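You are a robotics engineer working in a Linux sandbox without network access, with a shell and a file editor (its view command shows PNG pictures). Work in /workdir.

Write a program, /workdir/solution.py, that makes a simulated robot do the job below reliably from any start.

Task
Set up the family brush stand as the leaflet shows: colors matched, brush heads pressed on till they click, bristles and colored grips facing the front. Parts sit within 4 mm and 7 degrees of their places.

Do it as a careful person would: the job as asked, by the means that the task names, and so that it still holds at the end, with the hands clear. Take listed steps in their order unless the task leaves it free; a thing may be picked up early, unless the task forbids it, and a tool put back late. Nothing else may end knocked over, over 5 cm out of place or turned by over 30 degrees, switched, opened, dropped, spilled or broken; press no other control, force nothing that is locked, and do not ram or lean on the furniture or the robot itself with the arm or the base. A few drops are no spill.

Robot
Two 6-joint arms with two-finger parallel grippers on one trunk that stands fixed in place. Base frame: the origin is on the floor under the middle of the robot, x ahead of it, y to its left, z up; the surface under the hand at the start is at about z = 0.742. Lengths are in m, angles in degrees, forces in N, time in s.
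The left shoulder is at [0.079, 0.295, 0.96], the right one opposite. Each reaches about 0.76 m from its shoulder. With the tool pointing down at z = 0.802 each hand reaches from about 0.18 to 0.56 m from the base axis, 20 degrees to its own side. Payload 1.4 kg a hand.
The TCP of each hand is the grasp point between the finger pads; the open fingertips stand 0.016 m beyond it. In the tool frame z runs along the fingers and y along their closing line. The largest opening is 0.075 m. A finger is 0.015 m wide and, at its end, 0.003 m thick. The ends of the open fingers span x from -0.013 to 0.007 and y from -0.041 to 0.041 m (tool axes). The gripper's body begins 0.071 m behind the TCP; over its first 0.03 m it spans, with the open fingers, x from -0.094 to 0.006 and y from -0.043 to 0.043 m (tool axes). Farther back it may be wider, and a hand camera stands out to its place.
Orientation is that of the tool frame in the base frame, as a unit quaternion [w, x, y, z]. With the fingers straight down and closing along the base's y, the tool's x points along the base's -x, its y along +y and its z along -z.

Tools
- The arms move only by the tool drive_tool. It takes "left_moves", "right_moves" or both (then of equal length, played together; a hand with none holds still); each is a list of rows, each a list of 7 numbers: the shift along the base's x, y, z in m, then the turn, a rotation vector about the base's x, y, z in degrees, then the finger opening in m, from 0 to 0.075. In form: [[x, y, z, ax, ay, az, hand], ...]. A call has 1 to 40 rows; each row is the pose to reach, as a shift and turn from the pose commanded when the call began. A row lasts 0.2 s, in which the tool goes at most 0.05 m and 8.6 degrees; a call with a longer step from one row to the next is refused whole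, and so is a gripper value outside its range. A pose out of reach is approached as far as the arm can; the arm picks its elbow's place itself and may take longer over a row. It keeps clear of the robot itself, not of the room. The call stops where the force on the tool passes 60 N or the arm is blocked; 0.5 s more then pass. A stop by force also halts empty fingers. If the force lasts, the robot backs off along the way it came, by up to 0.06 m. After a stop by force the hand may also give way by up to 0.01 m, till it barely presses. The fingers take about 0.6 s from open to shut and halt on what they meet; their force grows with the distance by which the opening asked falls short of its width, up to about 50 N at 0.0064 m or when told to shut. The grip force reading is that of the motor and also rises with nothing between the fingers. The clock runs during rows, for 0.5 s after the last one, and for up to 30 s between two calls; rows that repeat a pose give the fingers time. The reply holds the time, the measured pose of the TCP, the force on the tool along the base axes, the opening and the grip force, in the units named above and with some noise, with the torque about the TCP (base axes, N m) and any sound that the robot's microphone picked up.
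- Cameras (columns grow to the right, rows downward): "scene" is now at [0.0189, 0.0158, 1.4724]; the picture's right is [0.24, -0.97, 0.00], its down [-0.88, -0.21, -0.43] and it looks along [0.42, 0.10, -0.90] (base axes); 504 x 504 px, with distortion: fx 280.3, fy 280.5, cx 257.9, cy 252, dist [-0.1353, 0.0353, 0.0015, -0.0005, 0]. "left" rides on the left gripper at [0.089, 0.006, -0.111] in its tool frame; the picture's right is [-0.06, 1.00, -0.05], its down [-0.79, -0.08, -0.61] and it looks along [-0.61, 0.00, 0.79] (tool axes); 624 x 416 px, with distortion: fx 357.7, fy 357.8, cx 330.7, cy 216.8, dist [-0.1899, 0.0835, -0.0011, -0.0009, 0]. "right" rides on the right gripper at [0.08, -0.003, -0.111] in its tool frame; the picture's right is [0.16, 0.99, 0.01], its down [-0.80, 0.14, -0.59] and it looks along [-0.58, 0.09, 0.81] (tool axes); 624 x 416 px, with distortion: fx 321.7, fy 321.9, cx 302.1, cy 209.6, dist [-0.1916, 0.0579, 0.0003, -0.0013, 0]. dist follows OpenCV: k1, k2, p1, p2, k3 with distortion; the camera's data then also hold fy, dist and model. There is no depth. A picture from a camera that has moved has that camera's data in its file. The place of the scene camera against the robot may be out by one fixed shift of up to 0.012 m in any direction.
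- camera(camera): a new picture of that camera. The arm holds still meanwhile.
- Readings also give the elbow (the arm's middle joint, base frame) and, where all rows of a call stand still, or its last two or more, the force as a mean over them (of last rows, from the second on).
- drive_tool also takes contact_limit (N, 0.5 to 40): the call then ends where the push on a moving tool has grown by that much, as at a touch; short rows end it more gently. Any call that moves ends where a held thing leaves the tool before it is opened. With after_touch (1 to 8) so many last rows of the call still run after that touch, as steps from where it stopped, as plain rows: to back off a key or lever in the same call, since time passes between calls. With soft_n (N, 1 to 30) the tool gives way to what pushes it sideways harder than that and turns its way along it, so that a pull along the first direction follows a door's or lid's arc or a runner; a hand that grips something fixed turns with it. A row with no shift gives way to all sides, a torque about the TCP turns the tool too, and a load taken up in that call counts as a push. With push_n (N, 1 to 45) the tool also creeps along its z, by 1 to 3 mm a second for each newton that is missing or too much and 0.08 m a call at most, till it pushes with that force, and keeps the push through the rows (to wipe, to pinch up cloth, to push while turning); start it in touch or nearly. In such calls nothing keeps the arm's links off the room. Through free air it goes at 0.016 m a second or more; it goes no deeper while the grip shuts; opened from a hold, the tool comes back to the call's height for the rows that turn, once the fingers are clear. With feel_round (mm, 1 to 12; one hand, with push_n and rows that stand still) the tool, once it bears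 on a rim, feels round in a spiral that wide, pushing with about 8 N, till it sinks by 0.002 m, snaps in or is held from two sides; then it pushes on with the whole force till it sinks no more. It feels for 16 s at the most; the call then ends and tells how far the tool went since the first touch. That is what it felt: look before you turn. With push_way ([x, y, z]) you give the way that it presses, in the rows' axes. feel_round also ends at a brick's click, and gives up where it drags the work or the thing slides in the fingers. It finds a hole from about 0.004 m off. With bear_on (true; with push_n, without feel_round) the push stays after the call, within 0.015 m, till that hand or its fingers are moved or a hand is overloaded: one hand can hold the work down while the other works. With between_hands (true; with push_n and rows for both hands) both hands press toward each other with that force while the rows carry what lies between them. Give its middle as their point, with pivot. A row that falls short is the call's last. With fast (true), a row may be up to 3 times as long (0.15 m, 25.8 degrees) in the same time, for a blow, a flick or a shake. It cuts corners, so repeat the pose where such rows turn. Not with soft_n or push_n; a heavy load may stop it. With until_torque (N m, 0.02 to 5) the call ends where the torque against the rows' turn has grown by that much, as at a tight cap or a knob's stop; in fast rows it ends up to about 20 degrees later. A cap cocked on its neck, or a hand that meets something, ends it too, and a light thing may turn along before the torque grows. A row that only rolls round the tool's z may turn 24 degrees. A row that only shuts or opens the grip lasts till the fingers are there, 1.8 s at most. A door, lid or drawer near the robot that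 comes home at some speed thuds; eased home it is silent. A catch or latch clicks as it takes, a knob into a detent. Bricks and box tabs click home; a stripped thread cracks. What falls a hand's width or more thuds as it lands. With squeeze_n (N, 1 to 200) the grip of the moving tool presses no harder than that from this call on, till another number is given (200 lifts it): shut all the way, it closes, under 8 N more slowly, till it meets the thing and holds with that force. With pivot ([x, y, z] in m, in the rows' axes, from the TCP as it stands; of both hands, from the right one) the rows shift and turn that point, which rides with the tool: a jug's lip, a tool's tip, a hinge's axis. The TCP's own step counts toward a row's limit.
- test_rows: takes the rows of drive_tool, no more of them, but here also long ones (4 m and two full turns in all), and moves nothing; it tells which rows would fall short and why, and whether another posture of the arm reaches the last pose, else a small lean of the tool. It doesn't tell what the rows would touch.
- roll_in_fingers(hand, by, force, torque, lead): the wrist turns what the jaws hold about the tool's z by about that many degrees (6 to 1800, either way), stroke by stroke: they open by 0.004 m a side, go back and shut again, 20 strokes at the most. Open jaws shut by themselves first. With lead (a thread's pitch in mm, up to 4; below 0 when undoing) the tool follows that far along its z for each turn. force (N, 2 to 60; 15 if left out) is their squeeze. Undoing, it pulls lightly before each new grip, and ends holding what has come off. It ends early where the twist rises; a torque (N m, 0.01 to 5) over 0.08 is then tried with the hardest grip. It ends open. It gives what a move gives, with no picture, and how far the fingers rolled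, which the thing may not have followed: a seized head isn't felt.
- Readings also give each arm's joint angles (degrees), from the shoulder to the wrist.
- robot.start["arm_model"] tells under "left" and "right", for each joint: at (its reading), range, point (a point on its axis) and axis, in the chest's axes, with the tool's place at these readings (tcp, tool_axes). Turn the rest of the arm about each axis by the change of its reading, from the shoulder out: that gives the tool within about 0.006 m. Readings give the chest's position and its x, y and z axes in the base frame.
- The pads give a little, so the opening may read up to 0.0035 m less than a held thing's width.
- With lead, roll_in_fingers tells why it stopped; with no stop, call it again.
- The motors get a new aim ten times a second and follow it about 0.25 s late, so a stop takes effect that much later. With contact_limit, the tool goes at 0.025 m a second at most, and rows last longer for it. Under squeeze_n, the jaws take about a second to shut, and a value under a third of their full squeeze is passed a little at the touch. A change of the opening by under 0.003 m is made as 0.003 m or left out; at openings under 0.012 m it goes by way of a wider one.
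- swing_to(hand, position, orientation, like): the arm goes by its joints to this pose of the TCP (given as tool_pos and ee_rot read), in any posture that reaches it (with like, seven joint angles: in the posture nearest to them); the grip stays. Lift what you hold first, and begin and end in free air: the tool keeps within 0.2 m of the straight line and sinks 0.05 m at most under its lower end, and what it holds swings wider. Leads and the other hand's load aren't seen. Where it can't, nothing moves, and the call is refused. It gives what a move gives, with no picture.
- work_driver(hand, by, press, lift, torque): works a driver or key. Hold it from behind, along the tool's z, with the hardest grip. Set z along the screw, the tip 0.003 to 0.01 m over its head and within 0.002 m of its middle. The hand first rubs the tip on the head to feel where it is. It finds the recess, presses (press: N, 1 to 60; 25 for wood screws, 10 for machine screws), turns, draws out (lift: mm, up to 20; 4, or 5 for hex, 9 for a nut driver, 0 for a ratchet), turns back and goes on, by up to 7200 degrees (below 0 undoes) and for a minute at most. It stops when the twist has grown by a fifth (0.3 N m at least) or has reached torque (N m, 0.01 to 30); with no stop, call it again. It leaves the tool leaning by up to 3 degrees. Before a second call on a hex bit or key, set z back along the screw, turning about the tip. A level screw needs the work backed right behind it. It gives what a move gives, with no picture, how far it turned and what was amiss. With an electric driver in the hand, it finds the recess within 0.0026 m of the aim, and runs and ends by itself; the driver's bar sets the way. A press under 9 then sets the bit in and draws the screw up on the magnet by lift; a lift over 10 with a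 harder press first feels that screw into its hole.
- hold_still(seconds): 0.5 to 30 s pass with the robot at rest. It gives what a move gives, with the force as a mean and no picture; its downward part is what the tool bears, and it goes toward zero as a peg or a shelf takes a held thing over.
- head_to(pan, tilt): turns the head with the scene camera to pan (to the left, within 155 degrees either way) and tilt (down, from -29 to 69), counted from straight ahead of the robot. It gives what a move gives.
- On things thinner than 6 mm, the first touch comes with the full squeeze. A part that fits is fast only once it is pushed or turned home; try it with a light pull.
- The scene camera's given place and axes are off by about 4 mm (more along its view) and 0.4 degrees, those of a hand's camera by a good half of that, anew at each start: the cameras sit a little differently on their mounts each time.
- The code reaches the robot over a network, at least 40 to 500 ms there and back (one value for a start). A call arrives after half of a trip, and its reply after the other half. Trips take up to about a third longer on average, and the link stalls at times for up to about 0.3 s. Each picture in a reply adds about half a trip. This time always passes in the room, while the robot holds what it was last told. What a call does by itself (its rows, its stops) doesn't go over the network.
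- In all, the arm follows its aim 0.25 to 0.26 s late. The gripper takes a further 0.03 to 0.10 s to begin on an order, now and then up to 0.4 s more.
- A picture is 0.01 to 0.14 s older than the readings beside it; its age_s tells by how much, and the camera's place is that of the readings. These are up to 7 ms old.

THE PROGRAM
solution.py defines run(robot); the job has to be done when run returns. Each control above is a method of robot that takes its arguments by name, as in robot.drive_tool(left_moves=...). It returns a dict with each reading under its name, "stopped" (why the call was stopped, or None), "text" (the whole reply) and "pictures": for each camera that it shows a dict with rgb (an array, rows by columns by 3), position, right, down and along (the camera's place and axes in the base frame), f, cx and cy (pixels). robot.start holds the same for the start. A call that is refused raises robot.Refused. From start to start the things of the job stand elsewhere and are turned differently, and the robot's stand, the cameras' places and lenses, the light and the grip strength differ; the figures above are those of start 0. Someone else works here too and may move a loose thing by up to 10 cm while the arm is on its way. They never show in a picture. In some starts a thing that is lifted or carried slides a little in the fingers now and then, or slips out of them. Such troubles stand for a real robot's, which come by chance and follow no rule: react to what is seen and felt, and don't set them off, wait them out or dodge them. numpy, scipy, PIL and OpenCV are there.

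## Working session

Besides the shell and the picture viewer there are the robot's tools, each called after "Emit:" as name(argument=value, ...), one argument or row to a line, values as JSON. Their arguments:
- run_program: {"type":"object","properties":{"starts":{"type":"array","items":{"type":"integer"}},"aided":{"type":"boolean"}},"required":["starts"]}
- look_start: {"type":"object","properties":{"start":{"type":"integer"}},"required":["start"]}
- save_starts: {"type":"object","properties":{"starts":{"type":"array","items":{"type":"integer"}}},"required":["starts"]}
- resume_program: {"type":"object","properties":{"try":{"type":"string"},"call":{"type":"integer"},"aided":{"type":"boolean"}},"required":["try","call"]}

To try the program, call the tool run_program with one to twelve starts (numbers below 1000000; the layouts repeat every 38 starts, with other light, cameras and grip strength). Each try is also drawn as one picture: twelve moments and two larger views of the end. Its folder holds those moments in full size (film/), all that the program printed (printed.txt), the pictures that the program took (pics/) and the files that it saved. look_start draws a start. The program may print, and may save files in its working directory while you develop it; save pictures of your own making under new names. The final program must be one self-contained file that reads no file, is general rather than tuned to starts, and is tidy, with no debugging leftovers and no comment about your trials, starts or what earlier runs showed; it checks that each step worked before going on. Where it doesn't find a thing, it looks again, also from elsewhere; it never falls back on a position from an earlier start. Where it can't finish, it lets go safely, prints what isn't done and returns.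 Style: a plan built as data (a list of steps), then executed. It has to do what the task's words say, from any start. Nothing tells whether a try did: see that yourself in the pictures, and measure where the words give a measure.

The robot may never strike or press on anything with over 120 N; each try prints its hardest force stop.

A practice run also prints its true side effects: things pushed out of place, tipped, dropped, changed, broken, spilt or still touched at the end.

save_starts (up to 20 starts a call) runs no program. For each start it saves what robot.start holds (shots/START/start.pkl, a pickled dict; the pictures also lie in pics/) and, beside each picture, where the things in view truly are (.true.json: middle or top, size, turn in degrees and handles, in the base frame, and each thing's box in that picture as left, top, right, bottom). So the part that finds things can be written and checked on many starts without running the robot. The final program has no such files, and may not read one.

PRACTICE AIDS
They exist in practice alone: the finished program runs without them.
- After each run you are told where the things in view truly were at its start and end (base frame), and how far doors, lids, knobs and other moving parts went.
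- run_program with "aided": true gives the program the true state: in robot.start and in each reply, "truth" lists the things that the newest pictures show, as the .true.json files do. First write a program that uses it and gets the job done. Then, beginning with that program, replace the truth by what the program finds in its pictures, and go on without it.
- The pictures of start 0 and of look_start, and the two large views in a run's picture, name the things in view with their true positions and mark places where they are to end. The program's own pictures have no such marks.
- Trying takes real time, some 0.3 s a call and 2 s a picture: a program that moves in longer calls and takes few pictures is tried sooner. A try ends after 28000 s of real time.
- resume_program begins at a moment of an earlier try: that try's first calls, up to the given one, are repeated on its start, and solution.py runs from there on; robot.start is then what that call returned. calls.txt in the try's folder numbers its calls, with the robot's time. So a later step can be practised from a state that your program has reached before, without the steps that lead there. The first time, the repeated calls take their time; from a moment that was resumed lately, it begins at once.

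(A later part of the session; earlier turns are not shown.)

```bash
cd /workdir && cat src/p7_world.py src/pa_plan.py
```

```text
# ---------------------------------------------------------------- the world

RANKS = ('stand', 'tray', 'leaflet', 'cup', 'handle', 'floss', 'ring', 'head', 'saucer')
SCENERY = ('tray', 'leaflet')
DRIFT = [0.04, 0.04, 0, 0, 0, 0.02]
CREEP = [0.06, 0.06, 0.06, 0.08, 0.08, 0.08]
STIRRED = np.array([3, 3, 0.1, 0.1, 0.1, 4])
SLID = np.array([3, 0.15, 3, 0.3, 4, 0.3])
SLIPS = [(8, 0.2, 0), (0, 0.7, 0), (2, 0.7, 11), (2, 0.7, -11), (8, 2, 0)]
ROCKED = np.array([0.5, 0.5, 0.1, 0.3, 0.3, 4])
MOVED_BY = 130
# How well a thing has to match to count as found, and to be followed from picture to picture.
FIND_MERIT = dict(zip(RANKS, (1.45, 1.15, 1.6, 1.7, 1.5, 1.75, 1.95, 1.65, 1.45)))
FOLLOW_MERIT, HELD_MERIT = 1.15, 0.85


class World:
    """The robot and what it knows of the things on the table."""

    def __init__(self, robot):
        self.robot, self.state = robot, Filter()
        self.arms = {side: Arm(robot, self.state, side) for side in SIDES}
        self.overview = Camera(self.state, 'scene', robot.start['pictures']['scene'])
        self.table_slot = self.state.add([8], 742)
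        self.things, self.fingers = [], Thing(self.state, 'fingers')
        self.fingers.put(np.eye(4), np.zeros(6))

    def add(self, kind, colour=None):
        self.things.append(Thing(self.state, kind, colour))
        return self.things[-1]

    def named(self, *names):
        return [thing for name in names for thing in self.things if name in (thing.name, thing.kind)]

    def located(self):
        return sorted((t for t in self.things if t.located()), key=lambda t: (t.in_hand(), RANKS.index(t.kind)))

    def table(self):
        return self.state.x[self.table_slot[0]]

    def unknown_height(self, points):
        """How high the things whose places are not known may stand at these points."""
        heights = 0
        for thing in self.things:
            if not thing.located() and thing.kind not in SCENERY:
                near = thing.base is None or norm(points[..., :2] - thing.place()[:2]) < thing.radius + MOVED_BY
                foot = thing.place()[2] - self.table() if thing.seated() else TRAY_FLOOR
                heights = np.maximum(heights, near * (foot + thing.height))
        return heights

    def furnish(self, tray, kind):
        """Gives a tray its collars or pegs, on the side where the things of that kind stand."""
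        if np.median([carry(inverse(tray.pose()), thing.place())[1] for thing in self.named(kind)]) < 0:
            tray.base = tray.base @ turn(2, 180)
        tray.set_shape(fittings(kind) + shape('tray', None))

    def rest(self, thing):
        """Tells the filter that the thing stands square on what is under it, if it seems to.

        A head may stand a little higher, on the foot of a peg.
        """
        frame, spread = thing.pose(), 2 if thing.kind == 'head' else 0
        height = self.table() + spread + (self.support(frame[:3, 3]) if thing.radius < 50 else 0)
        errors = difference(shift(*frame[:2, 3], height) @ turn(2, yaw(frame)), frame)[2:5]
        if thing.radius > 50 or abs(errors[0]) < 2.5 + spread and tilt(frame) < 3:
            rows = thing.rows()[2:5] - self.state.pick(self.table_slot, np.eye(3)[:, :1])
            self.state.tell(rows, errors, [0.1 + spread, 0.1, 0.1] if thing.radius < 50 else [0.05, 0.02, 0.02])

    def shoot(self, camera):
        return self.develop(camera, self.robot.camera(camera=camera.name)['pictures'][camera.name])

    def develop(self, camera, data):
        """Prepares a picture. The first ones of the empty fingers tell how the camera sits on its hand."""
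        picture, arm = camera.receive(data), camera.arm
        if arm and not arm.held and arm.gap > 18 and camera.finger_views < 4:
            fingers = self.fingers
            fingers.solids, fingers.holder = finger_edges(arm.gap), arm
            view, rows = camera.view(fingers)
            match = Match(picture, fingers.solids, view, self.state.covariance(rows), [], 1.6)
            if match.good:
                self.absorb(picture, fingers, match)
                camera.finger_views += 1
        if arm:
            camera.block_fingers(picture)
        return picture

    def screens(self, camera, thing, frame):
        """The solids that may hide the thing from the camera if it is at frame."""
        back, result = inverse(camera.pose()), []
        sight = carry(back @ frame, [0, 0, thing.height / 2])
        for other in self.located():
            view = back @ other.pose()
            middle = carry(view, [0, 0, other.height / 2])
            aside = norm(middle - sight * np.clip(middle @ sight / (sight @ sight), 0, 1))
            if other is not thing and other.kind != 'leaflet' and aside < sum(
                    np.hypot(t.radius, t.height / 2) for t in (thing, other)):
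                result += [(solid, view) for solid in other.bodies]
        if thing.kind == 'handle' and not thing.holder and upright(frame):
            result.append((HOLDER, back @ frame))
        return result

    def match(self, picture, thing):
        view, rows = picture.camera.view(thing)
        solids = thing.solids if thing.doubt() < 12 else thing.bodies
        screens = self.screens(picture.camera, thing, thing.pose())
        least = HELD_MERIT if thing.in_hand() else FIND_MERIT[thing.kind] - 0.3
        return Match(picture, solids, view, self.state.covariance(rows), screens, (min(least, FOLLOW_MERIT), least))

    def match_widely(self, picture, thing, match, anchored):
        """Tries whether the thing, or the hand with the camera, has moved more than expected."""
        state, arm, before = self.state, picture.camera.arm, self.state.P.copy()
        thing.loosen(ROCKED if thing.seated() else STIRRED * ([1, 1, 0, 0, 0, 0.3] if thing.radius > 50 else 1))
        if arm and not anchored:
            state.loosen(arm.slack, 3 * SLACK)
        return self.rematch(picture, thing, match, 0.25, before)

    def match_slid(self, picture, thing, match):
        """Tries whether the thing has slid or swung in the fingers."""
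        size = np.clip(thing.height / 60, 0.2, 1)
        for drop, scale, swing in SLIPS[:1 if match.quality > 0.85 else None]:
            before, base, plain = self.state.P.copy(), thing.base, match
            thing.let_slide(scale * SLID * [size, 1, size, 1, 1, 1], size * drop, swing)
            match = self.rematch(picture, thing, match, 0.33 if scale > 0.2 else 0.22, before)
            if match is plain:
                thing.base = base
        return match

    def rematch(self, picture, thing, match, gain, before):
        """Keeps the loosened filter only if it gives a match that is better by gain."""
        wider = self.match(picture, thing)
        if wider.good and wider.count > 0.5 * match.count and wider.merit > match.merit + (
                gain if match.surprise < 30 else -0.05):
            return wider
        self.state.P = before
        return match

    def absorb(self, picture, thing, match):
        """Tells the filter of a match. A tray's outline is vague, and a head's says little about its turn."""
        state, start = self.state, match.start
        trust = np.eye(6) * (0.15 if thing.kind == 'tray' and picture.camera.arm else 1)
        if thing.kind == 'head':
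            axis = np.r_[0, 0, 0, 12 * start[:3, 2]]
            trust = np.linalg.inv(np.eye(6) + match.information @ np.outer(axis, axis))
        x, P = state.x.copy(), state.P
        for _ in range(2):
            view, rows = picture.camera.view(thing)
            curved = difference(view, start) - rows @ (state.x - x)
            state.x, state.P = x, P
            state.update(rows, trust @ match.information, trust @ (match.pull - match.information @ curved))

    def take_in(self, picture, thing, match):
        """Absorbs a match and reads the marks that tell which way the thing faces."""
        self.absorb(picture, thing, match)
        reader = {'handle': self.read_grip, 'head': self.read_tufts, 'floss': self.read_label}.get(thing.kind)
        if reader:
            reader(picture, thing, match)

    def study(self, picture):
        """Fits everything that the picture should show. Returns the match for each such thing."""
        matches, anchored = {}, False
        for thing in self.located():
            middle = carry(inverse(picture.camera.pose()), thing.middle())
            if thing.kind == 'leaflet' or middle[2] < 0.3 * norm(middle) or picture.camera.arm and norm(middle) > 520:
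                continue
            thing.loosen(CREEP if thing.in_hand() else DRIFT)
            match = self.match(picture, thing)
            if match.count < 14:
                continue
            if thing.in_hand():
                match = self.match_slid(picture, thing, match)
            elif (match.quality < 0.7 or not match.good) and match.share > 0.3:
                match = self.match_widely(picture, thing, match, anchored)
            if match.good:
                self.take_in(picture, thing, match)
                anchored |= thing.kind != 'tray' and match.count > 100
            if picture.camera.arm and match.share > 0.5 and match.count > 30:
                thing.seen, thing.missed = thing.seen + match.good, 0 if match.good else thing.missed + 1
            matches[thing] = match
        return matches

    def coat(self, picture, handle, view, colour, heights):
        """How much of the colour the handle shows at each angle, and how much of it is in sight there."""
        points = on_round(ROUND[:, None], 14.1, np.array(heights))
        eye = inverse(view)[:3, 3]
        pixels = picture.project(carry(view, points))
        shown = picture.shows(pixels) & ((unit((eye - points)[..., :2]) * unit(points[..., :2])).sum(-1) > 0.35)
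        for solid, frame in self.screens(picture.camera, handle, picture.camera.pose() @ view):
            back = inverse(frame)
            shown[shown] = ~solid.hides(carry(back @ view, points[shown]), back[:3, 3])
        return (sample(picture.tinted(colour), pixels) * shown).mean(1), shown.mean(1)

    def colour_of(self, picture, thing, view):
        """The colour of the ring or handle that is seen there, if it is clear."""
        if thing.kind == 'ring':
            pixels = picture.project(carry(view, on_round(ROUND[::8], 7.3, thing.height)))
            amounts = [sample(picture.paint(colour), pixels).sum() for colour in COLOURS]
        else:
            amounts = [max(self.coat(picture, thing, view, colour, heights)[0].sum()
                           for heights in ([BAND - 2], [BAND], [BAND + 2], GRIP_HEIGHTS)) for colour in COLOURS]
        first, second = np.sort(amounts)[:0:-1]
        return COLOURS[np.argmax(amounts)] if first > 3 + 2 * second else None

    def read_grip(self, picture, handle, match):
        """Turns the handle's frame to where its coloured grip is, or must be since it is nowhere else."""
        paint, shown = self.coat(picture, handle, match.view, handle.colour, GRIP_HEIGHTS)
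        handle.votes += paint - 0.4 * shown - 0.3 * shown * handle.votes
        fits = (np.abs(wrap(ROUND[:, None] - ROUND)) < GRIP_ANGLE) @ handle.votes
        likely = ROUND[fits > fits.max() - 0.6]
        if handle.doubt() > 7 or fits[np.abs(wrap(ROUND)) < 10].max() < fits.max() - 3:
            likely = wrap(likely - ROUND[fits.argmax()])
            steps = fits.argmax() + round(likely.mean() / ROUND[1])
            handle.votes = np.roll(handle.votes, -steps)
            handle.face(steps * ROUND[1], 5 + likely.std())
        elif paint.sum() > 8 and norm(match.view[:3, 3]) < 330:
            handle.readings += 1

    def read_bristles(self, picture, head):
        """Tries all the ways that a head may face, and keeps the one that fits best."""
        view, rows = picture.camera.view(head)
        covariance = self.state.covariance(rows) + both(view) @ np.diag(np.square([1, 1, 1, 0, 0, 15])) @ both(view).T
        screens = self.screens(picture.camera, head, head.pose())
        match = max((Match(picture, head.solids, view @ turn(2, angle), covariance, screens, FOLLOW_MERIT)
                     for angle in range(0, 360, 30)), key=lambda match: (match.good, match.merit))
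        if match.good:
            head.face(yaw(inverse(view) @ match.view), 6)
            head.loosen([0.5, 0.5, 0.5, 0, 0, 0])
            head.readings, match = 0, self.match(picture, head)
        if match.good:
            self.take_in(picture, head, match)

    def read_tufts(self, picture, head, match):
        """Measures a head's turn by the stripes that its tufts make when they are seen from above."""
        view, angle = picture.camera.view(head)[0], 0
        eye = inverse(view)[:3, 3] - BRUSH[:3, 3]
        if norm(eye) > 230 or eye[2] < 0.55 * norm(eye) or match.share < 0.6:
            return
        slopes = [cv2.Scharr(picture.smooth, -1, *order) for order in ((1, 0), (0, 1))]
        side = on_round(*grid(ROUND, [5.6], np.linspace(4.6, 8.6, 9)))
        for _ in range(2):
            frame = view @ turn(2, angle) @ BRUSH
            points = carry(frame, side[(unit(inverse(frame)[:3, 3] - side) * unit(side * [1, 1, 0])).sum(1) > 0.45])
            pixels, angles = picture.project(points), angle + np.arange(-25, 25, 0.25)
            gradients = np.stack([sample(slope, pixels) for slope in slopes], -1)
            ways = unit(picture.project(points + (view @ turn(2, angles))[:, None, :3, 1]) - pixels)
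            misfits = (np.einsum('anj,ncj->anc', ways, gradients) ** 2).sum((1, 2))
            angle = angles[misfits.argmin()]
        if picture.shows(pixels).all() and misfits.min() < 0.045 * (gradients ** 2).sum() and abs(angle) < 25:
            if head.readings and abs(angle) < 5:
                self.state.tell(head.turn_row(), [angle], [1.2])
                head.readings += 1
            else:
                head.face(angle, 1.5)
                head.readings = 1

    def read_label(self, picture, floss, match):
        """Turns the frame of a floss box that may have tumbled, so that the lettering is at its top."""
        facing = unit(inverse(match.view)[:3, 3])[0]
        if not floss.holder and abs(facing) > 0.4 and match.share > 0.95:
            word = np.c_[(*grid([9 * np.sign(facing)], np.arange(-14, 15), np.arange(30, 36)),)]
            turns = shift(z=floss.height / 2) @ turn(0, [0, 90, 180, 270]) @ shift(z=-floss.height / 2)
            paleness = -sample(picture.hsv[1].copy(), picture.project(carry(match.view @ turns, word))).mean(1)
            if paleness.max() > paleness[0] + 0.03:
                floss.base = floss.base @ turns[paleness.argmax()]
                floss.loosen([2, 2, 2, 1, 1, 1])

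    def support(self, places):
        """How high over the table the surface is at a place, or at each of many."""
        heights = np.zeros(np.shape(places)[:-1])
        for thing in self.located():
            if thing.kind in ('stand', 'tray'):
                over = thing.bodies[-1].distance(carry(inverse(thing.pose()), places) * [1, 1, 0] + 3 * UP) < 0
                heights = np.maximum(heights, over * (DECK if thing.kind == 'stand' else TRAY_FLOOR))
        return heights

    def guesses(self, picture, thing, centre, radius, fallen):
        """The poses of the upright or fallen thing near centre that fit the picture best, and how coarse they are."""
        eye, centre = picture.camera.pose(), np.r_[centre[:2], self.table()]
        pixel, size = norm(centre - eye[:3, 3]) / picture.focal[0], thing.radius + fallen * thing.height / 12
        blur = 1 if size < 6 * pixel else 2 if size < 20 * pixel else 4
        step, tile = 1.3 * blur * pixel, 0.2 * pixel * picture.focal[0]
        if fallen:
            posture, size, period = lying(thing), max(thing.radius, thing.height / 2), 360
        else:
            posture, period = np.eye(4), 0 if thing.kind in ('handle', 'head') else SYMMETRY.get(thing.kind, 0)
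        angles = np.linspace(-90, period - 90, int(period * RAD * size / step / 1.5) + 1, endpoint=False)
        if thing.kind == 'leaflet':
            angles = np.arange(-130, -49, 5)
        cells = np.arange(-tile / 2, tile / 2, step)
        moves = np.c_[(*grid(cells, cells, [0]),)]
        tiles, found = np.arange(-(radius // tile) - 1, radius // tile + 2) * tile, []
        for place in centre + np.c_[(*grid(tiles, tiles, [0]),)]:
            spot = carry(inverse(eye) @ pose(place) @ posture, thing.height / 2 * UP)
            if (norm(place - centre) > radius + tile / 2 or spot[2] < 60 or picture.camera.arm and norm(spot) > 500
                    or (np.abs(picture.project(spot) - picture.size / 2) > picture.size / 2 + 20).any()):
                continue
            levels = self.support(place + moves) * (thing.radius < 50)
            for angle in angles:
                frame = pose(place) @ turn(2, angle) @ posture
                view, shifts = inverse(eye) @ frame, moves + np.outer(levels, UP)
                outline = Outline(picture, thing.bodies, view, cropped=False)
                scores = outline.scores(view, np.c_[shifts @ eye[:3, :3], 0 * shifts], blur, 60)
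                for _ in range(2):
                    best = shifts[scores.argmax()]
                    found.append((scores.max(), pose(best) @ frame))
                    scores[norm(shifts - best) < 15] = -1
        found = [frame for _, frame in sorted(found, key=lambda item: -item[0])[:150] if self.has_room(thing, frame)]
        rise, lean = (10, 7) if fallen else (0.5, 0.2) if thing.base is None or thing.radius > 50 else (2, 3)
        return found[:6], [step, step, rise, lean, lean, 0.5 * period / len(angles)]

    def has_room(self, thing, frame):
        for other in self.located():
            spot = carry(inverse(other.pose()), frame[:3, 3])
            if other.kind == 'leaflet' and spot[1] > 0 and abs(spot[0]) < 330:
                return False
            alike = other.kind == thing.kind or not {thing.kind, other.kind} & {'stand', *SCENERY}
            if other is not thing and alike and abs(spot[2]) < 20 and norm(spot) < 8 + 0.55 * (thing.radius + other.radius):
                return False
        return True

    def belongs_to_stand(self, eye, thing, match):
        """Whether the match is in line with one of the stand's sockets, which resemble some of the parts."""
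        beyond = carry(eye, 3 * carry(match.view, match.outline.rows[:, :3]))
        for stand in self.located():
            if stand.kind == 'stand' and thing.kind not in SCENERY:
                back = inverse(stand.pose())
                hidden = [solid.hides(carry(back, beyond), carry(back, eye[:3, 3])) for solid in stand.bodies]
                return np.any(hidden, 0).mean() > 0.5 and match.quality < 0.8
        return False

    def candidates(self, picture, thing, centre, radius, fallen):
        """Matches the thing at each of the best guesses."""
        frames, sigmas = self.guesses(picture, thing, centre, radius, fallen)
        eye = picture.camera.pose()
        for frame in frames:
            screens, view = self.screens(picture.camera, thing, frame), inverse(eye) @ frame
            axis = np.r_[0, 0, 0, view[:3, 2]] * (30 if thing.kind == 'head' else 0)
            covariance = both(eye).T @ np.diag(np.square(sigmas)) @ both(eye) + np.outer(axis, axis)
            for angle in range(0, 360, 90 if thing.kind == 'head' else 360):
                yield Match(picture, thing.bodies, view @ turn(2, angle), covariance, screens, FIND_MERIT[thing.kind])

    def find(self, picture, thing, centre, radius):
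        """Looks for a thing whose place is not known. A part that has got lost may also have fallen over."""
        eye, matches = picture.camera.pose(), list(self.candidates(picture, thing, centre, radius, False))
        if thing.base is not None and thing.height > 0.6 * thing.radius and thing.kind not in SCENERY:
            matches += self.candidates(picture, thing, centre, radius, True)
        for match in sorted(matches, key=lambda match: -match.merit - 0.15 * upright(eye @ match.view)):
            if (match.good and match.share > 0.55 and self.has_room(thing, eye @ match.view)
                    and not self.belongs_to_stand(eye, thing, match)
                    and (not thing.colour or self.colour_of(picture, thing, match.view) == thing.colour)):
                thing.put(eye @ match.view, [25, 25, 12, 10, 10, 10])
                thing.seen = int(bool(picture.camera.arm))
                self.rest(thing)
                self.take_in(picture, thing, match)
                return match
        return None


# ---------------------------------------------------------------- the job

PLAN = [
    ('find the stand and the parts', 'survey', []),
    ('floss into its slot', 'assemble', [('floss', 'stand', (SLOT, 0, DECK))]),
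    ('saucer into its circle', 'assemble', [('saucer', 'stand', (CIRCLE, 0, DECK))]),
    ('cup onto the saucer', 'assemble', [('cup', 'saucer', (0, 0, SAUCER_FLOOR))]),
    ('handles into their sockets, grips to the front', 'assemble',
     [(f'{colour} handle', 'stand', (SOCKETS[colour], 0, DECK)) for colour in COLOURS]),
    ('rings onto their handles', 'assemble',
     [(f'{colour} ring', f'{colour} handle', (0, 0, SHOULDER)) for colour in COLOURS]),
    ('grips still to the front', 'check', ['handle']),
    ('heads pressed on, bristles to the front', 'assemble',
     [('head', f'{colour} handle', (0, 0, COLLAR)) for colour in COLOURS]),
    ('everything still in place', 'check', ['handle', 'head', 'ring', 'floss', 'saucer', 'cup']),
    ('hands clear', 'clear_hands', []),
]


def run(robot):
    worker = Worker(robot)
    for number, (_, action, arguments) in enumerate(PLAN):
        try:
            getattr(worker, action)(*arguments)
        except (Trouble, robot.Refused) as trouble:
            print(f'Stopped because {trouble}. Not done:', '; '.join(step[0] for step in PLAN[number:]))
            worker.give_up()
            return
```

```bash
cd /workdir && cat src/p6_arm.py src/p5_filter.py
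```

```text
# ---------------------------------------------------------------- the arms

STIFFNESS = np.array([80, 80, 80, 10, 10, 10]) * RAD
DRAG = np.array([0.3, 1.1, 0.9, 0.85, 0.6, 0.55])
PULSE_START = np.array([0.5, 2.2, 1.6, 1.4, 0.9, 0.9])
PULSE_GAIN = np.array([0.5, 0.75, 0.6, 0.5, 0.4, 0.4])
PULSE_SCATTER = np.array([0.08, 0.25, 0.2, 0.1, 0.1, 0.1])
SLACK = np.array([0.08, 0.1, 0.12, 0.2, 0.15, 0.15, 0.5, 0.5, 0.5])
SUBSETS = [np.array([k >> j & 1 for j in range(6)], bool) for k in range(1, 64)]


class Arm:
    """Moves one arm, with its joints' friction and its calibration taken into account."""

    def __init__(self, robot, state, side):
        self.robot, self.state, self.side = robot, state, side
        self.errors = state.add([1, 1.5, 1.5, 3, 1.5, 1.5] + [0, 0.06, 0.15, 0.4, 0.6, 0] + [0.03] * 6 + [0.3] * 6,
                                [0] * 12 + [-0.11, -0.055, -0.01, -0.02, -0.04, -0.04] + [0] * 6).reshape(4, 6)
        self.footing = state.add([9, 3, 6, 0.3, 0.6, 0], [0, 0, 0, 0, -0.9, 0])
        self.slack = state.add(SLACK)
        self.q, self.held, self.clicks, self.adrift = None, None, 0, False
        self.bias, self.pulses = np.zeros(6), np.array([PULSE_START, PULSE_START])
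        self.listen(robot.start)
        self.command, self.opening = self.q.copy(), min(self.gap, 75)
        self.camera = Camera(state, side, robot.start['pictures'][side], self)

    def listen(self, reply):
        """Takes in the readings of a reply."""
        told = pose(np.array(reply[self.side + '_tool_pos']) * 1000, from_quaternion(reply[self.side + '_ee_rot']))
        reckoned = links(self.side, np.delete(reply[self.side + '_joint angles'], 2))[-1]
        self.note(nudge(told, difference(reckoned, told) * [0, 0, 0, 0.5, 0.5, 0.5]))
        self.gap = reply[self.side + '_finger_gap'] * 1000
        self.reply = reply

    def note(self, read):
        q = joint_angles(self.side, read)
        if self.q is not None:
            self.state.fade(self.slack, SLACK, np.exp(-norm(q - self.q) / 30))
        self.read, self.q = read, q
        self.torques = gravity_torques(self.side, links(self.side, q))

    def causes(self, q, torques, lead=0.0):
        """What the joints' errors are proportional to: one, load, play and angle."""
        return np.stack(np.broadcast_arrays(1, torques, np.tanh(2 * lead / DRAG), (q - [30, 20, 90, 50, 90, 0]) / 60), -2)

    def bend(self, causes):
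        return (self.state.x[self.errors] * causes).sum(-2) + self.state.x[self.slack[:6]]

    def floor(self):
        """The shift and tilt of the whole arm."""
        twist = self.state.x[self.footing] + np.r_[self.state.x[self.slack[6:]], 0, 0, 0]
        return nudge(pose(shoulder(self.side)), twist) @ pose(-shoulder(self.side))

    def present_causes(self):
        return self.causes(self.q, self.torques, self.command - self.bias - self.q)

    def pose(self):
        """Where the tool truly is."""
        return self.floor() @ links(self.side, self.q + self.bend(self.present_causes()))[-1]

    def twists(self, point):
        return joint_twists(self.side, links(self.side, self.q + self.bend(self.present_causes())),
                            carry(inverse(self.floor()), point))

    def rows(self):
        place, pick = self.pose()[:3, 3], self.state.pick
        twists = self.twists(place)
        return (pick(self.errors.ravel(), np.hstack([twists * cause for cause in self.present_causes()]))
                + pick(self.footing, lever(place - shoulder(self.side)))
                + pick(self.slack, np.c_[twists, np.eye(6)[:, :3]]))

    def solve(self, tool):
        """The joint readings at which the tool truly has this pose."""
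        q = joint_angles(self.side, inverse(self.floor()) @ tool)
        return q - self.bend(self.causes(q, gravity_torques(self.side, links(self.side, q))))

    def send(self, commands, opening=None, **options):
        """Plays a list of joint commands, one row each."""
        self.opening = self.opening if opening is None else float(np.clip(opening, 0, 75))
        path = [self.command]
        for q in commands:
            path += divide(self.side, path[-1], np.clip(q, LOWEST - [0, 0, 8, 0, 0, 0], HIGHEST), 42, 7.5)
        for first in range(1, len(path), 40):
            start, chunk = links(self.side, self.command)[-1], path[first:first + 40]
            rows = [[*map(float, difference(tool, start) * [1e-3, 1e-3, 1e-3, 1, 1, 1]), self.opening / 1000]
                    for tool in links(self.side, chunk)[-1]]
            self.listen(self.robot.drive_tool(**{self.side + '_moves': rows}, **options))
            self.command = chunk[-1]
            self.clicks += sum(line.startswith('heard') and ('snap' in line or 'click' in line)
                               for line in self.reply['text'].splitlines())
            if self.reply['stopped']:
                reason = self.reply['stopped']
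                self.resume()
                raise Trouble(f'the {self.side} arm was stopped: {reason}')

    def resume(self):
        """Sets the commanded pose to where the arm is. If that is refused, it is tried again in free air."""
        self.command, self.adrift = self.q.copy(), False
        try:
            self.listen(self.robot.swing_to(hand=self.side, position=[float(x) for x in self.read[:3, 3] / 1000],
                                            orientation=to_quaternion(self.read),
                                            like=self.reply[self.side + '_joint angles']))
        except self.robot.Refused:
            self.adrift = True

    def follow(self, path, speed=100.0, push=np.zeros(6), opening=None):
        """Goes through the joint angles of path. Each command leads its joint by what friction holds it back."""
        steps = [self.q]
        for q in path:
            steps += divide(self.side, steps[-1], q, 0.2 * speed, 0.04 * speed)
        steps = np.array(steps)
        ahead = steps[np.minimum(np.arange(len(steps)) + 2, len(steps) - 1)] - steps[np.maximum(np.arange(len(steps)) - 6, 0)]
        leads = DRAG * np.clip(ahead / 0.25, -1, 1)
        commands = steps + self.bias + leads + np.outer(np.linspace(0, 1, len(steps)), push)
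        self.send([*commands, commands[-1], commands[-1]], opening)
        clear = np.abs(ahead[-1]) > 1
        if not push.any():
            self.bias += 0.25 * clear * np.clip(steps[-1] - self.q, -0.6, 0.6)

    def line(self, tool):
        """Joint angles along the straight way to a pose."""
        start = self.pose()
        twist = difference(tool, start)
        count = int(max(norm(twist[:3]) / 15, norm(twist[3:]) / 4)) + 1
        path = [self.solve(nudge(start, twist * k / count)) for k in range(1, count + 1)]
        if joint_margin(np.array(path)).min() < -2:
            raise Trouble('out of reach')
        return path

    def glide(self, tool, speed=40.0, force=0.0):
        """Goes straight to a pose and presses down there with force (N)."""
        self.follow(self.line(tool), speed, self.pressing(force))

    def pressing(self, force):
        return -force * self.twists(self.pose()[:3, 3])[2] / RAD / 1000 / STIFFNESS

    def bear(self, tools, forces):
        """Goes through the poses, pressing down at each with its force (N)."""
        self.send([self.solve(tool) + self.bias + self.pressing(force) for tool, force in zip(tools, forces)])

    def rise(self, height):
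        self.slide(shift(z=np.linspace(0, height, 5)[1:]) @ self.pose())

    def back_off(self, distance):
        self.slide(self.pose() @ shift(z=-np.linspace(0, distance, 8)[1:]))

    def slide(self, tools):
        """Goes through the poses as closely as the joints allow."""
        self.follow(np.clip(self.solve(tools), LOWEST, HIGHEST), 40)

    def relax(self):
        self.send([self.q + self.bias])

    def settle(self, goal, tolerances, point=np.eye(4), tries=10):
        """Brings a frame that rides on the tool to goal, with short pulses that break the joints' friction."""
        weights = 1 / np.asarray(tolerances, float)
        for _ in range(tries):
            frame = self.pose() @ point
            error = difference(goal, frame) * weights
            if norm(error) < 1:
                return True
            self.pulse(self.best_step(self.twists(frame[:3, 3]) * weights[:, None], error))
        return norm(difference(goal, self.pose() @ point) * weights) < 1

    @staticmethod
    def best_step(twists, error):
        """The step of the joints that is likely to leave the least error. Coarse joints stay out if they can."""
        best, least = None, np.inf
        for chosen in SUBSETS:
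            effects, step = (twists[:, chosen] ** 2).sum(0), np.zeros(6)
            step[chosen] = np.linalg.solve(twists[:, chosen].T @ twists[:, chosen] + np.diag(0.01 * effects),
                                           twists[:, chosen].T @ error)
            cost = norm(twists @ step - error) ** 2 + effects @ (0.5 * PULSE_SCATTER ** 2 + 0.01 * step ** 2)[chosen]
            if cost < least:
                best, least = step, cost
        return best

    def pulse(self, step):
        way, before = np.sign(step), self.q
        side, small = (way > 0).astype(int), np.abs(step) < 0.6
        rest = before + step + self.bias
        peak = before + self.bias + way * self.pulses[side, range(6)] + step / PULSE_GAIN
        if small.all():
            self.send([rest, peak, rest])
        else:
            lead = rest + way * DRAG
            self.send([np.where(small, rest, lead)] * 2 + [np.where(small, peak, lead), rest])
        shortfall = np.clip(way * (before + step - self.q), -0.4, 0.4)
        self.pulses[side, range(6)] += 0.6 * small * shortfall / PULSE_GAIN
        self.pulses = np.clip(self.pulses, 0.4 * PULSE_START, 1.9 * PULSE_START)

    def grip(self, opening, squeeze=None):
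        self.send([self.command] * 2, opening, **({'squeeze_n': squeeze} if squeeze else {}))


# ---------------------------------------------------------------- estimation

class Filter:
    """A Kalman filter over everything that is not known exactly."""

    def __init__(self):
        self.x, self.P = np.zeros(0), np.zeros((0, 0))

    def add(self, sigmas, means=0.0):
        slots = len(self.x) + np.arange(len(sigmas))
        self.x, self.P = np.pad(self.x, (0, len(slots))), np.pad(self.P, (0, len(slots)))
        self.x[slots] = means
        self.loosen(slots, sigmas)
        return slots

    def loosen(self, slots, sigmas):
        self.P[slots, slots] += np.square(sigmas)

    def fade(self, slots, sigmas, keep=0.0):
        """Keeps only that share of what is known about the slots."""
        self.x[slots] *= keep
        self.P[slots] *= keep
        self.P[:, slots] *= keep
        self.loosen(slots, np.multiply(sigmas, np.sqrt(1 - keep ** 2)))

    def pick(self, slots, weights=None):
        rows = np.zeros((len(slots) if weights is None else len(weights), len(self.x)))
        rows[:, slots] = np.eye(len(slots)) if weights is None else weights
        return rows

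    def recast(self, slots, rows):
        """Lets the slots stand for the error of rows @ x from now on."""
        mapping = np.eye(len(self.x))
        mapping[slots] = rows
        self.x[slots], self.P = 0, mapping @ self.P @ mapping.T

    def covariance(self, rows):
        return rows @ self.P @ rows.T

    def update(self, rows, information, pull):
        """Takes in a measurement of rows @ x, given as its information matrix and vector."""
        link = self.P @ rows.T
        gain = link @ np.linalg.inv(np.eye(len(rows)) + information @ rows @ link)
        self.x = self.x + gain @ pull
        self.P = self.P - gain @ information @ link.T
        self.P = (self.P + self.P.T) / 2

    def tell(self, rows, errors, sigmas):
        weights = 1 / np.square(sigmas)
        self.update(rows, np.diag(weights), weights * errors)


class Thing:
    """A thing of the job. Its pose is kept against its holder: a hand, another thing, or none."""

    def __init__(self, state, kind, colour=None):
        self.state, self.kind, self.colour = state, kind, colour
        self.name, self.slots = ' '.join(filter(None, (colour, kind))), state.add(np.zeros(6))
        self.set_shape(shape(kind, colour))
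        self.base, self.holder, self.known, self.seen, self.missed = None, None, False, 0, 0
        self.votes, self.readings, self.failures = np.zeros(len(ROUND)), 0, []

    def set_shape(self, solids):
        self.solids, self.bodies = solids, [solid for solid in solids if isinstance(solid, Solid)]
        corners = np.vstack([carry(solid.at, [solid.low, solid.high]) for solid in self.bodies])
        self.radius, self.height = np.abs(corners[:, :2]).max(), corners[:, 2].max()

    def put(self, frame, sigmas):
        self.base, self.holder, self.known, self.seen, self.missed = frame, None, True, 0, 0
        self.votes, self.readings = 0 * self.votes, 0
        self.state.fade(self.slots, sigmas)

    def in_hand(self):
        return isinstance(self.holder, Arm)

    def seated(self):
        return isinstance(self.holder, Thing)

    def located(self):
        return self.known and (not self.seated() or self.holder.located())

    def pass_to(self, holder):
        """From now on the thing moves with this holder."""
        frame, rows = self.pose(), self.rows()
        if holder:
            origin = holder.pose()
            rows = both(origin).T @ (rows - lever(frame[:3, 3] - origin[:3, 3]) @ holder.rows())
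            frame = inverse(origin) @ frame
        self.state.recast(self.slots, rows)
        if self.in_hand():
            self.holder.held = None
        self.base, self.holder = frame, holder
        if self.in_hand():
            holder.held = self

    def local(self):
        return nudge(self.base, self.state.x[self.slots])

    def pose(self):
        return self.holder.pose() @ self.local() if self.holder else self.local()

    def rows(self):
        """How the pose changes with the filter's state."""
        if not self.holder:
            return self.state.pick(self.slots)
        tool = self.holder.pose()
        return (self.state.pick(self.slots, both(tool))
                + lever(tool[:3, :3] @ self.local()[:3, 3]) @ self.holder.rows())

    def place(self):
        return self.pose()[:3, 3]

    def middle(self):
        return carry(self.pose(), self.height / 2 * UP)

    def turn_row(self):
        return self.pose()[:3, 2] @ self.rows()[None, 3:]

    def doubt(self):
        """How uncertain the thing's turn about its own axis is."""
        return np.sqrt(self.state.covariance(self.turn_row())[0, 0])

    def loosen(self, sigmas):
        """Allows for a move of that size along and about its holder's axes."""
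        self.state.loosen(self.slots, sigmas)

    def let_slide(self, sigmas, drop, swing):
        """Swings the thing between the pads, and allows for a slip of that size and for a drop straight down."""
        moves, down = lever(self.local()[:3, 3] - PADS), self.holder.pose()[2, :3] * [1, 0, 1]
        spread = np.c_[moves * sigmas, np.r_[drop * down, 0, 0, 0]]
        self.state.P[np.ix_(self.slots, self.slots)] += spread @ spread.T
        self.base = nudge(self.base, swing * moves[:, 4])

    def face(self, angle, sigma):
        """Turns the thing's frame about its axis, and forgets what was known of its turn."""
        self.base = self.base @ turn(2, angle)
        axis = np.r_[0, 0, 0, 100 * self.local()[:3, 2]]
        self.state.P[np.ix_(self.slots, self.slots)] += np.outer(axis, axis)
        self.state.tell(self.turn_row(), [0], [sigma])


class Camera:
    """A camera on a hand, or the scene camera if arm is None."""

    def __init__(self, state, name, data, arm=None):
        self.state, self.name, self.arm = state, name, arm
        given, self.scope = Picture(data, self).given, data['cy'] / data['fy']
        self.mount = inverse(arm.read) @ given if arm else given
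        self.floor = np.array([5e-4, 5e-4, 4e-3, 0.15, 0.15, 0.15]) * (1 if arm else 3)
        self.slots = state.add([1.8, 1.8, 2.4, 0.2, 0.2, 0.2] if arm else [8, 8, 8, 0.6, 0.6, 0.6])
        self.shake = [0.15, 0.15, 0.15, 0.04, 0.04, 0.04] if arm else [1, 1, 1, 0.1, 0.1, 0.1]
        self.jitter, self.finger_views = state.add(self.shake), 0

    def receive(self, data):
        picture = Picture(data, self)
        self.state.fade(self.jitter, self.shake)
        if self.arm:
            self.arm.note(picture.given @ inverse(self.mount))
        else:
            self.mount = picture.given
        return picture

    def block_fingers(self, picture):
        for corners in self.finger_pieces():
            pixels = picture.project(carry(inverse(self.local()), corners))
            cv2.fillConvexPoly(picture.blocked, cv2.convexHull(np.round(pixels).astype(np.int32)), 1)
        picture.blocked, picture.maps = cv2.dilate(picture.blocked, np.ones((5, 5))), {}

    def finger_pieces(self):
        half = self.arm.gap / 2
        for side in (1, -1):
            for piece in zip(FINGER, FINGER[1:]):
                yield np.array([(x, side * (half + y), z) for z, back, thick in piece
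                                for x in (FINGER_FRONT, back) for y in (0, thick)])
        yield np.array([(x, y, z) for x in (8, -90) for y in (-half - 24, half + 24, 42, -42) for z in (-69, -95)])

    def local(self):
        return nudge(self.mount, self.state.x[self.slots])

    def pose(self):
        frame = self.arm.pose() @ self.local() if self.arm else self.local()
        return frame @ nudge(np.eye(4), self.state.x[self.jitter])

    def rows(self):
        shaken = self.state.pick(self.jitter, both(self.pose()))
        if not self.arm:
            return shaken + self.state.pick(self.slots)
        tool = self.arm.pose()
        return (shaken + self.state.pick(self.slots, both(tool))
                + lever(tool[:3, :3] @ self.local()[:3, 3]) @ self.arm.rows())

    def view(self, thing):
        """The thing's pose in this camera's frame, and how it changes with the filter's state."""
        eye, frame = self.pose(), thing.pose()
        return inverse(eye) @ frame, both(eye).T @ (thing.rows() - lever(frame[:3, 3] - eye[:3, 3]) @ self.rows())


class Match:
    """The fit of a thing's outline to a picture, starting from a view with a covariance.

    least is the merit that a good fit needs, or a pair of them: after a narrow and after a wide search.
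    """

    def __init__(self, picture, solids, view, covariance, screens, least):
        self.start, self.view, self.good = view, view, False
        self.quality = self.surprise = self.score = self.share = self.merit = 0.0
        outline = Outline(picture, solids, view, screens)
        self.count = len(outline)
        if self.count < 14:
            return
        distance = norm(view[:3, 3])
        floor = picture.camera.floor * np.r_[[distance] * 3, 1, 1, 1]
        swell = np.hypot(0.2, 0.06 * picture.focal[0] / distance)
        twist = outline.search(view, covariance + np.diag(floor ** 2))
        least = np.interp(outline.spread, [1.5, 5], np.broadcast_to(least, 2))
        for reach in (3, 2, 1.5):
            if reach > 1.5:
                outline = Outline(picture, solids, nudge(view, twist), screens)
            if len(outline) < 14:
                return
            pixels, normals, slopes = outline.lay(nudge(view, twist))
            offsets, found = picture.edges(pixels, normals, reach)
            wanted = offsets + slopes @ twist
            for _ in range(4):
                errors = wanted - slopes @ twist
                weights = found / (1 + (errors / (0.3 * reach)) ** 2) ** 1.5 / (0.1 + 0.002 * len(outline))
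                # All edges of one outline may lie a little too far out or in together.
                common = slopes.T @ weights / (weights.sum() + 1 / swell ** 2)
                information = slopes.T @ (weights[:, None] * (slopes - common))
                softening = np.linalg.inv(np.eye(6) + information * floor ** 2)
                self.information = softening @ information
                self.pull = softening @ (slopes - common).T @ (weights * wanted)
                scaled = np.linalg.solve(np.eye(6) + self.information @ covariance, self.pull)
                twist = covariance @ scaled + floor ** 2 * scaled
        self.view, self.surprise, self.count = nudge(view, twist), twist @ scaled, len(outline)
        self.quality = np.mean(found & (np.abs(wanted - slopes @ twist) < 0.7))
        self.score = outline.scores(self.view, np.zeros((1, 6)), 0)[0]
        self.outline, self.share, self.merit = outline, len(outline) / outline.whole, self.score + self.quality
        self.good = bool(self.quality > 0.42 and self.merit > least and self.surprise < 30)
```

```bash
cd /workdir && cat mk.sh mkx.sh tmp/seg.sh && cat tmp/dev.py && ls tries 2>/dev/null | tail -8; ls
```

```text
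#!/bin/bash
cd /workdir; cat src/p*.py tmp/dev.py "$@" > solution.py; python3 -m py_compile solution.py
#!/bin/sh
# mkx.sh run/sNNN experiment.py
cd /workdir; ./mk.sh; echo "SNAP='$1'" >> solution.py; cat $2 >> solution.py; python3 -m py_compile solution.py && echo ok
#!/bin/bash
# seg.sh run from to : lines of out.txt between two call numbers
python3 - "$@" <<'P'
import sys,re,glob
n=0; a,b=int(sys.argv[2]),int(sys.argv[3]); W=int(sys.argv[4]) if len(sys.argv)>4 else 190
for l in open(glob.glob('/workdir/runs/'+sys.argv[1])[-1]+'/out.txt'):
    m=re.search(r'^\s*(?:[a-zA-Z_#]+ )*(\d+) ',l)
    if m and not l.lstrip().startswith(('wide','gap','inspect')): n=int(m.group(1))
    if a<=n<=b and not l.lstrip().startswith('inspect'): print(re.sub(r'(?<![\d])0\.(\d\d)',r'.\1',l.strip().replace('handle','H').replace('.0 ',' ').replace('.0]',']'))[:W])
P

import sys, pickle, time, traceback
np.set_printoptions(precision=2, suppress=True, linewidth=220)
class Spy:
    def __init__(s, robot):
        s.r=robot; s.start=dict(robot.start); s.now=[]; s.t=0
        if len(s.start.get('pictures',{}))<3: s.start['pictures']=pickle.load(open('/workdir/shots/0/start.pkl','rb'))['pictures']
        s.Refused=robot.Refused; s.log=[('start',{},robot.start)]; s.keep(robot.start); s.last=None
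    def keep(s,o):
        s.now=o.get('truth',[]); s.t=o.get('time_s',s.t)
    def __getattr__(s,name):
        def call(**kw):
            o=s.last=getattr(s.r,name)(**kw); s.log.append((name,kw,{**o,'pictures':list(o.get('pictures',()))})); s.keep(o)
            for l in o['text'].splitlines():
                if any(k in l.lower() for k in('sound','click','thud','heard','slip','microphone')): print('   ##',len(s.log)-1,l[:200])
            if o.get('stopped'): print('   ## stopped',len(s.log)-1,o['stopped'])
            return o
        return call
    def dump(s): pickle.dump(s.log,open('calls.pkl','wb'))
KIND={'stand':'stand','tray':'tray','handle':'handle','head':'head','ring':'ring','saucer':'saucer','cup':'cup','box':'floss'}
def true_of(t,truth):
    c=[x for x in truth if 'size' in x and KIND.get(x['name'].split()[-1])==t.kind and (not t.colour or x['name'].startswith(t.colour))]
    return min(c,key=lambda x:norm(true_pose(x)[:3,3]-t.place())) if c and t.base is not None else None
def nearest(w,t,truth):
    x=true_of(t,truth)
    return np.r_[t.middle()-true_pose(x)[:3,3]-(x['foot_top_z'][1]-x['foot_top_z'][0])*500*UP,wrap(yaw(t.pose())-x['yaw'],SYMMETRY[t.kind]) if t.kind in SYMMETRY else 0] if x else None
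def true_pose(t):
    k=KIND.get(t['name'].split()[-1]); T=pose(np.r_[t['centre'][:2],t['foot_top_z'][0]]*1000)@turn(2,t['yaw'])
    return T@shift(0,1.5) if k=='head' else T
def from_truth(w,truth,noise=3):
    for t in truth:
        k=KIND.get(t['name'].split()[-1])
        if not k or 'size' not in t: continue
        c=t['name'].split()[0]; th=w.add(k,c if c in COLOURS else None); T=true_pose(t); th.true=t
        lv=0.03 if k in('stand','tray') else 0.2
        th.put(T,[noise,noise,20,lv,lv,2])
        z0=[x for x in truth if 'stand' in x['name']][0]['foot_top_z'][0]
        w.state.x[w.table_slot]=z0*1000
        w.rest(th)
def overlay(w,pic,matches,name=None,S=2):
    im=cv2.resize(pic.rgb[...,::-1].astype(np.uint8),None,fx=S,fy=S,interpolation=cv2.INTER_CUBIC)
    cs,_=cv2.findContours(cv2.resize(pic.blocked,None,fx=S,fy=S).astype(np.uint8),cv2.RETR_LIST,cv2.CHAIN_APPROX_SIMPLE); cv2.drawContours(im,cs,-1,(0,255,255),1)
    for t,m in matches.items():
        if hasattr(m,'outline'):
            for u in m.outline.lay(m.view)[0]: cv2.circle(im,tuple(int(k) for k in ((u+.5)*S-.5)*8),8,(255,0,255) if m.good else (0,0,255),-1,cv2.LINE_AA,3)
    if pic.camera.arm: im=im[::-1,::-1].copy()
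    if name: cv2.putText(im,name,(5,25),0,0.8,(0,255,255),2); cv2.imwrite(name+'.jpg',im,[1,80])
    return im
def brief(ms): return ' '.join(f"{t.name.replace(' ','')}{'' if m.good else '!'}({m.count},{m.quality:.2f},{m.score:.2f},{m.surprise:.0f})" for t,m in ms.items())
def fmt(v): return '['+' '.join(f'{x:.1f}' for x in v)+']' if v is not None else '-'
Plain=Worker
class Debug(Plain):
    def __init__(s,robot):
        global K; K=s
        sys.stdout=open('out.txt','w',buffering=1); s.spy=Spy(robot); s.focus=[]; s.seat=None; s.seen={}; super().__init__(s.spy); w=s.world
        shoot,find,widely=w.shoot,w.find,w.rematch
        def shoot2(cam):
            snap=snapshot(w,s); p=shoot(cam); pickle.dump((snap,s.spy.last['pictures'][cam.name],cam.name,s.spy.now),open(f's{s.n():03d}.pkl','wb'))
            for x in s.spy.now:
                if 'size' in x and x['name']!='brush head': s.seen[x['name']]=x
                elif 'size' in x: s.seen[tuple(np.round(np.array(x['centre'])*40))]=x
            return p
        def find2(p,t,*a,**k):
            m=find(p,t,*a,**k)
            if m: print('   found',s.n(),t.name,f'{m.merit:.2f}',fmt(t.place()),fmt(nearest(w,t,s.spy.now)))
            return m
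        def widely2(p,t,m,*a):
            r=widely(p,t,m,*a)
            if r is not m and t.kind!='tray': print('    wide',t.name,f'{m.merit:.2f},{m.surprise:.0f}->{r.merit:.2f}',fmt(difference(r.view,r.start)))
            return r
        w.shoot,w.find,w.rematch=shoot2,find2,widely2
    def n(s): return len(s.spy.log)-1
    def look(s,arm):
        ms=super().look(arm); f=[t for t in s.focus if t.base is not None]
        print('   ',s.n(),arm.side[0],brief({t:m for t,m in ms.items() if t in f or not m.good and m.share>.5 and m.count>30 and t.kind!='tray'}),*[fmt(nearest(s.world,t,s.spy.now)) for t in f],s.rel())
        return ms
    def rel(s):
        if len(s.focus)<2: return ''
        t,b=s.focus; r='est'+fmt(difference(t.pose(),s.seat.pose())); x,y=true_of(t,s.spy.now),true_of(b,s.spy.now)
        if x and y: r+=' true'+fmt(difference(true_pose(x),true_pose(y)@s.seat.offset)[[0,1,2,5]])+f" tilt {x['tilt']},{y['tilt']}"
        return r
    def survey(s):
        super().survey(); print('SURVEY',s.n(),*[f"{t.name.replace(' ','')}{t.seen}{fmt(nearest(s.world,t,list(s.seen.values())))}" for t in s.world.things])
    def grasp(s,t,g):
        s.focus=[t]; print(' grasp',s.n(),t.name,g.arm.side,'pitch',round(np.arccos(-g.tool[2,2])/RAD),'z',round(g.tool[2,3]),'q',fmt(g.arm.solve(t.pose()@g.tool)),f'doubt {t.doubt():.1f}'); super().grasp(t,g)
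        print('   gap',round(g.arm.gap,1),'in hand',fmt(difference(inverse(t.local()),g.tool)))
    def insert(s,t,seat):
        s.focus=[t,seat.bearer]; s.seat=seat; print(' insert',s.n(),t.name,f'ending {yaw(seat.offset):.0f},{tilt(seat.offset):.0f}'); return super().insert(t,seat)
    def sink(s,t,seat,h,*a,**k):
        r=super().sink(t,seat,h,*a,**k)
        if not r: print('  BLOCKED',s.n(),t.name,f'{seat.height(t):.1f} for {h}')
        return r
    def reach(s,t,g):
        if not g.width: s.focus=[t]; print(' hook',s.n(),t.name,g.arm.side,round(np.arccos(-g.tool[2,2])/RAD))
        return super().reach(t,g)
    def twist(s,t,a): print(' twist',s.n(),t.name,round(a,1)); return super().twist(t,a)
    def stand_on(s,t,p): print(' stand_on',s.n(),t.name,fmt(p[:3,3])); return super().stand_on(t,p)
    def inspect(s,t,*a,**k):
        s.focus=[t]; print('  inspect',t.name,f'doubt {t.doubt():.1f}'); return super().inspect(t,*a,**k)
    def work_on(s,t,seat):
        try: r=super().work_on(t,seat)
        except Trouble as e: print('TROUBLE',s.n(),e,[f.name for f in traceback.extract_tb(e.__traceback__)][1:]); raise
        if r: s.focus=[t,seat.bearer]; s.seat=seat; print('DONE',s.n(),f'{s.spy.t:.0f}s',t.name,s.rel()); s.focus=[]
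        return r
Worker=Debug; plain_run=run
def run(robot):
    try:
        if 'SNAP' in globals():
            Worker(robot); load_into(K.world,pickle.load(open('/workdir/runs/'+SNAP+'.pkl','rb'))[0],K)
        globals().get('experiment',plain_run)(robot)
    except Exception: traceback.print_exc(file=sys.stdout); raise
    finally: K.spy.dump()

def plain(o): return {k:(v.copy() if isinstance(v,np.ndarray) else v) for k,v in vars(o).items() if isinstance(v,(np.ndarray,int,float,str,bool,np.number,np.bool_)) or v is None}
def snapshot(w,k=None):
    d=dict(state=plain(w.state),w=plain(w),ov=plain(w.overview),arms={s:(plain(a),plain(a.camera)) for s,a in w.arms.items()},things=[(plain(t),t.holder and (t.holder.side if isinstance(t.holder,Arm) else w.things.index(t.holder)),len(t.solids)) for t in w.things])
    if k: d['seats']={w.things.index(t):(w.things.index(s.bearer),s.offset) for t,s in k.seats.items()}; d['parked']=[a.side for a in k.parked]; g=k.last_grasp; d['grasp']=g and (g.arm.side,g.tool,g.width,g.back,g.opening)
    return d
def load_into(w,d,k=None):
    for p,h,*n in d['things']:
        t=w.add(p['kind'],p['colour']); t.known=True; vars(t).update({k:v for k,v in p.items() if k not in('radius','height')})
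        if t.kind=='tray' and n and n[0]>1: t.set_shape(fittings('handle' if n[0]==4 else 'head')+shape('tray',None))
    vars(w.state).update(d['state']); vars(w).update(d['w']); vars(w.overview).update(d['ov'])
    for s,(a,c) in d['arms'].items(): vars(w.arms[s]).update(a); vars(w.arms[s].camera).update(c)
    for t,(p,h,*_) in zip(w.things,d['things']):
        if h in w.arms: t.holder=w.arms[h]; t.holder.held=t
        elif h is not None: t.holder=w.things[h]
    if k:
        k.seats={w.things[t]:Seat(w.things[b],o) for t,(b,o) in d['seats'].items()}; k.parked={w.arms[s] for s in d['parked']}; g=d['grasp']; k.last_grasp=g and Grasp(w.arms[g[0]],*(*g[1:],g[2]+16)[:4])
__pycache__
mk.sh
mkx.sh
pics
runs
shots
solution.py
src
src_v1
src_v2
src_v3
start0
tmp
```

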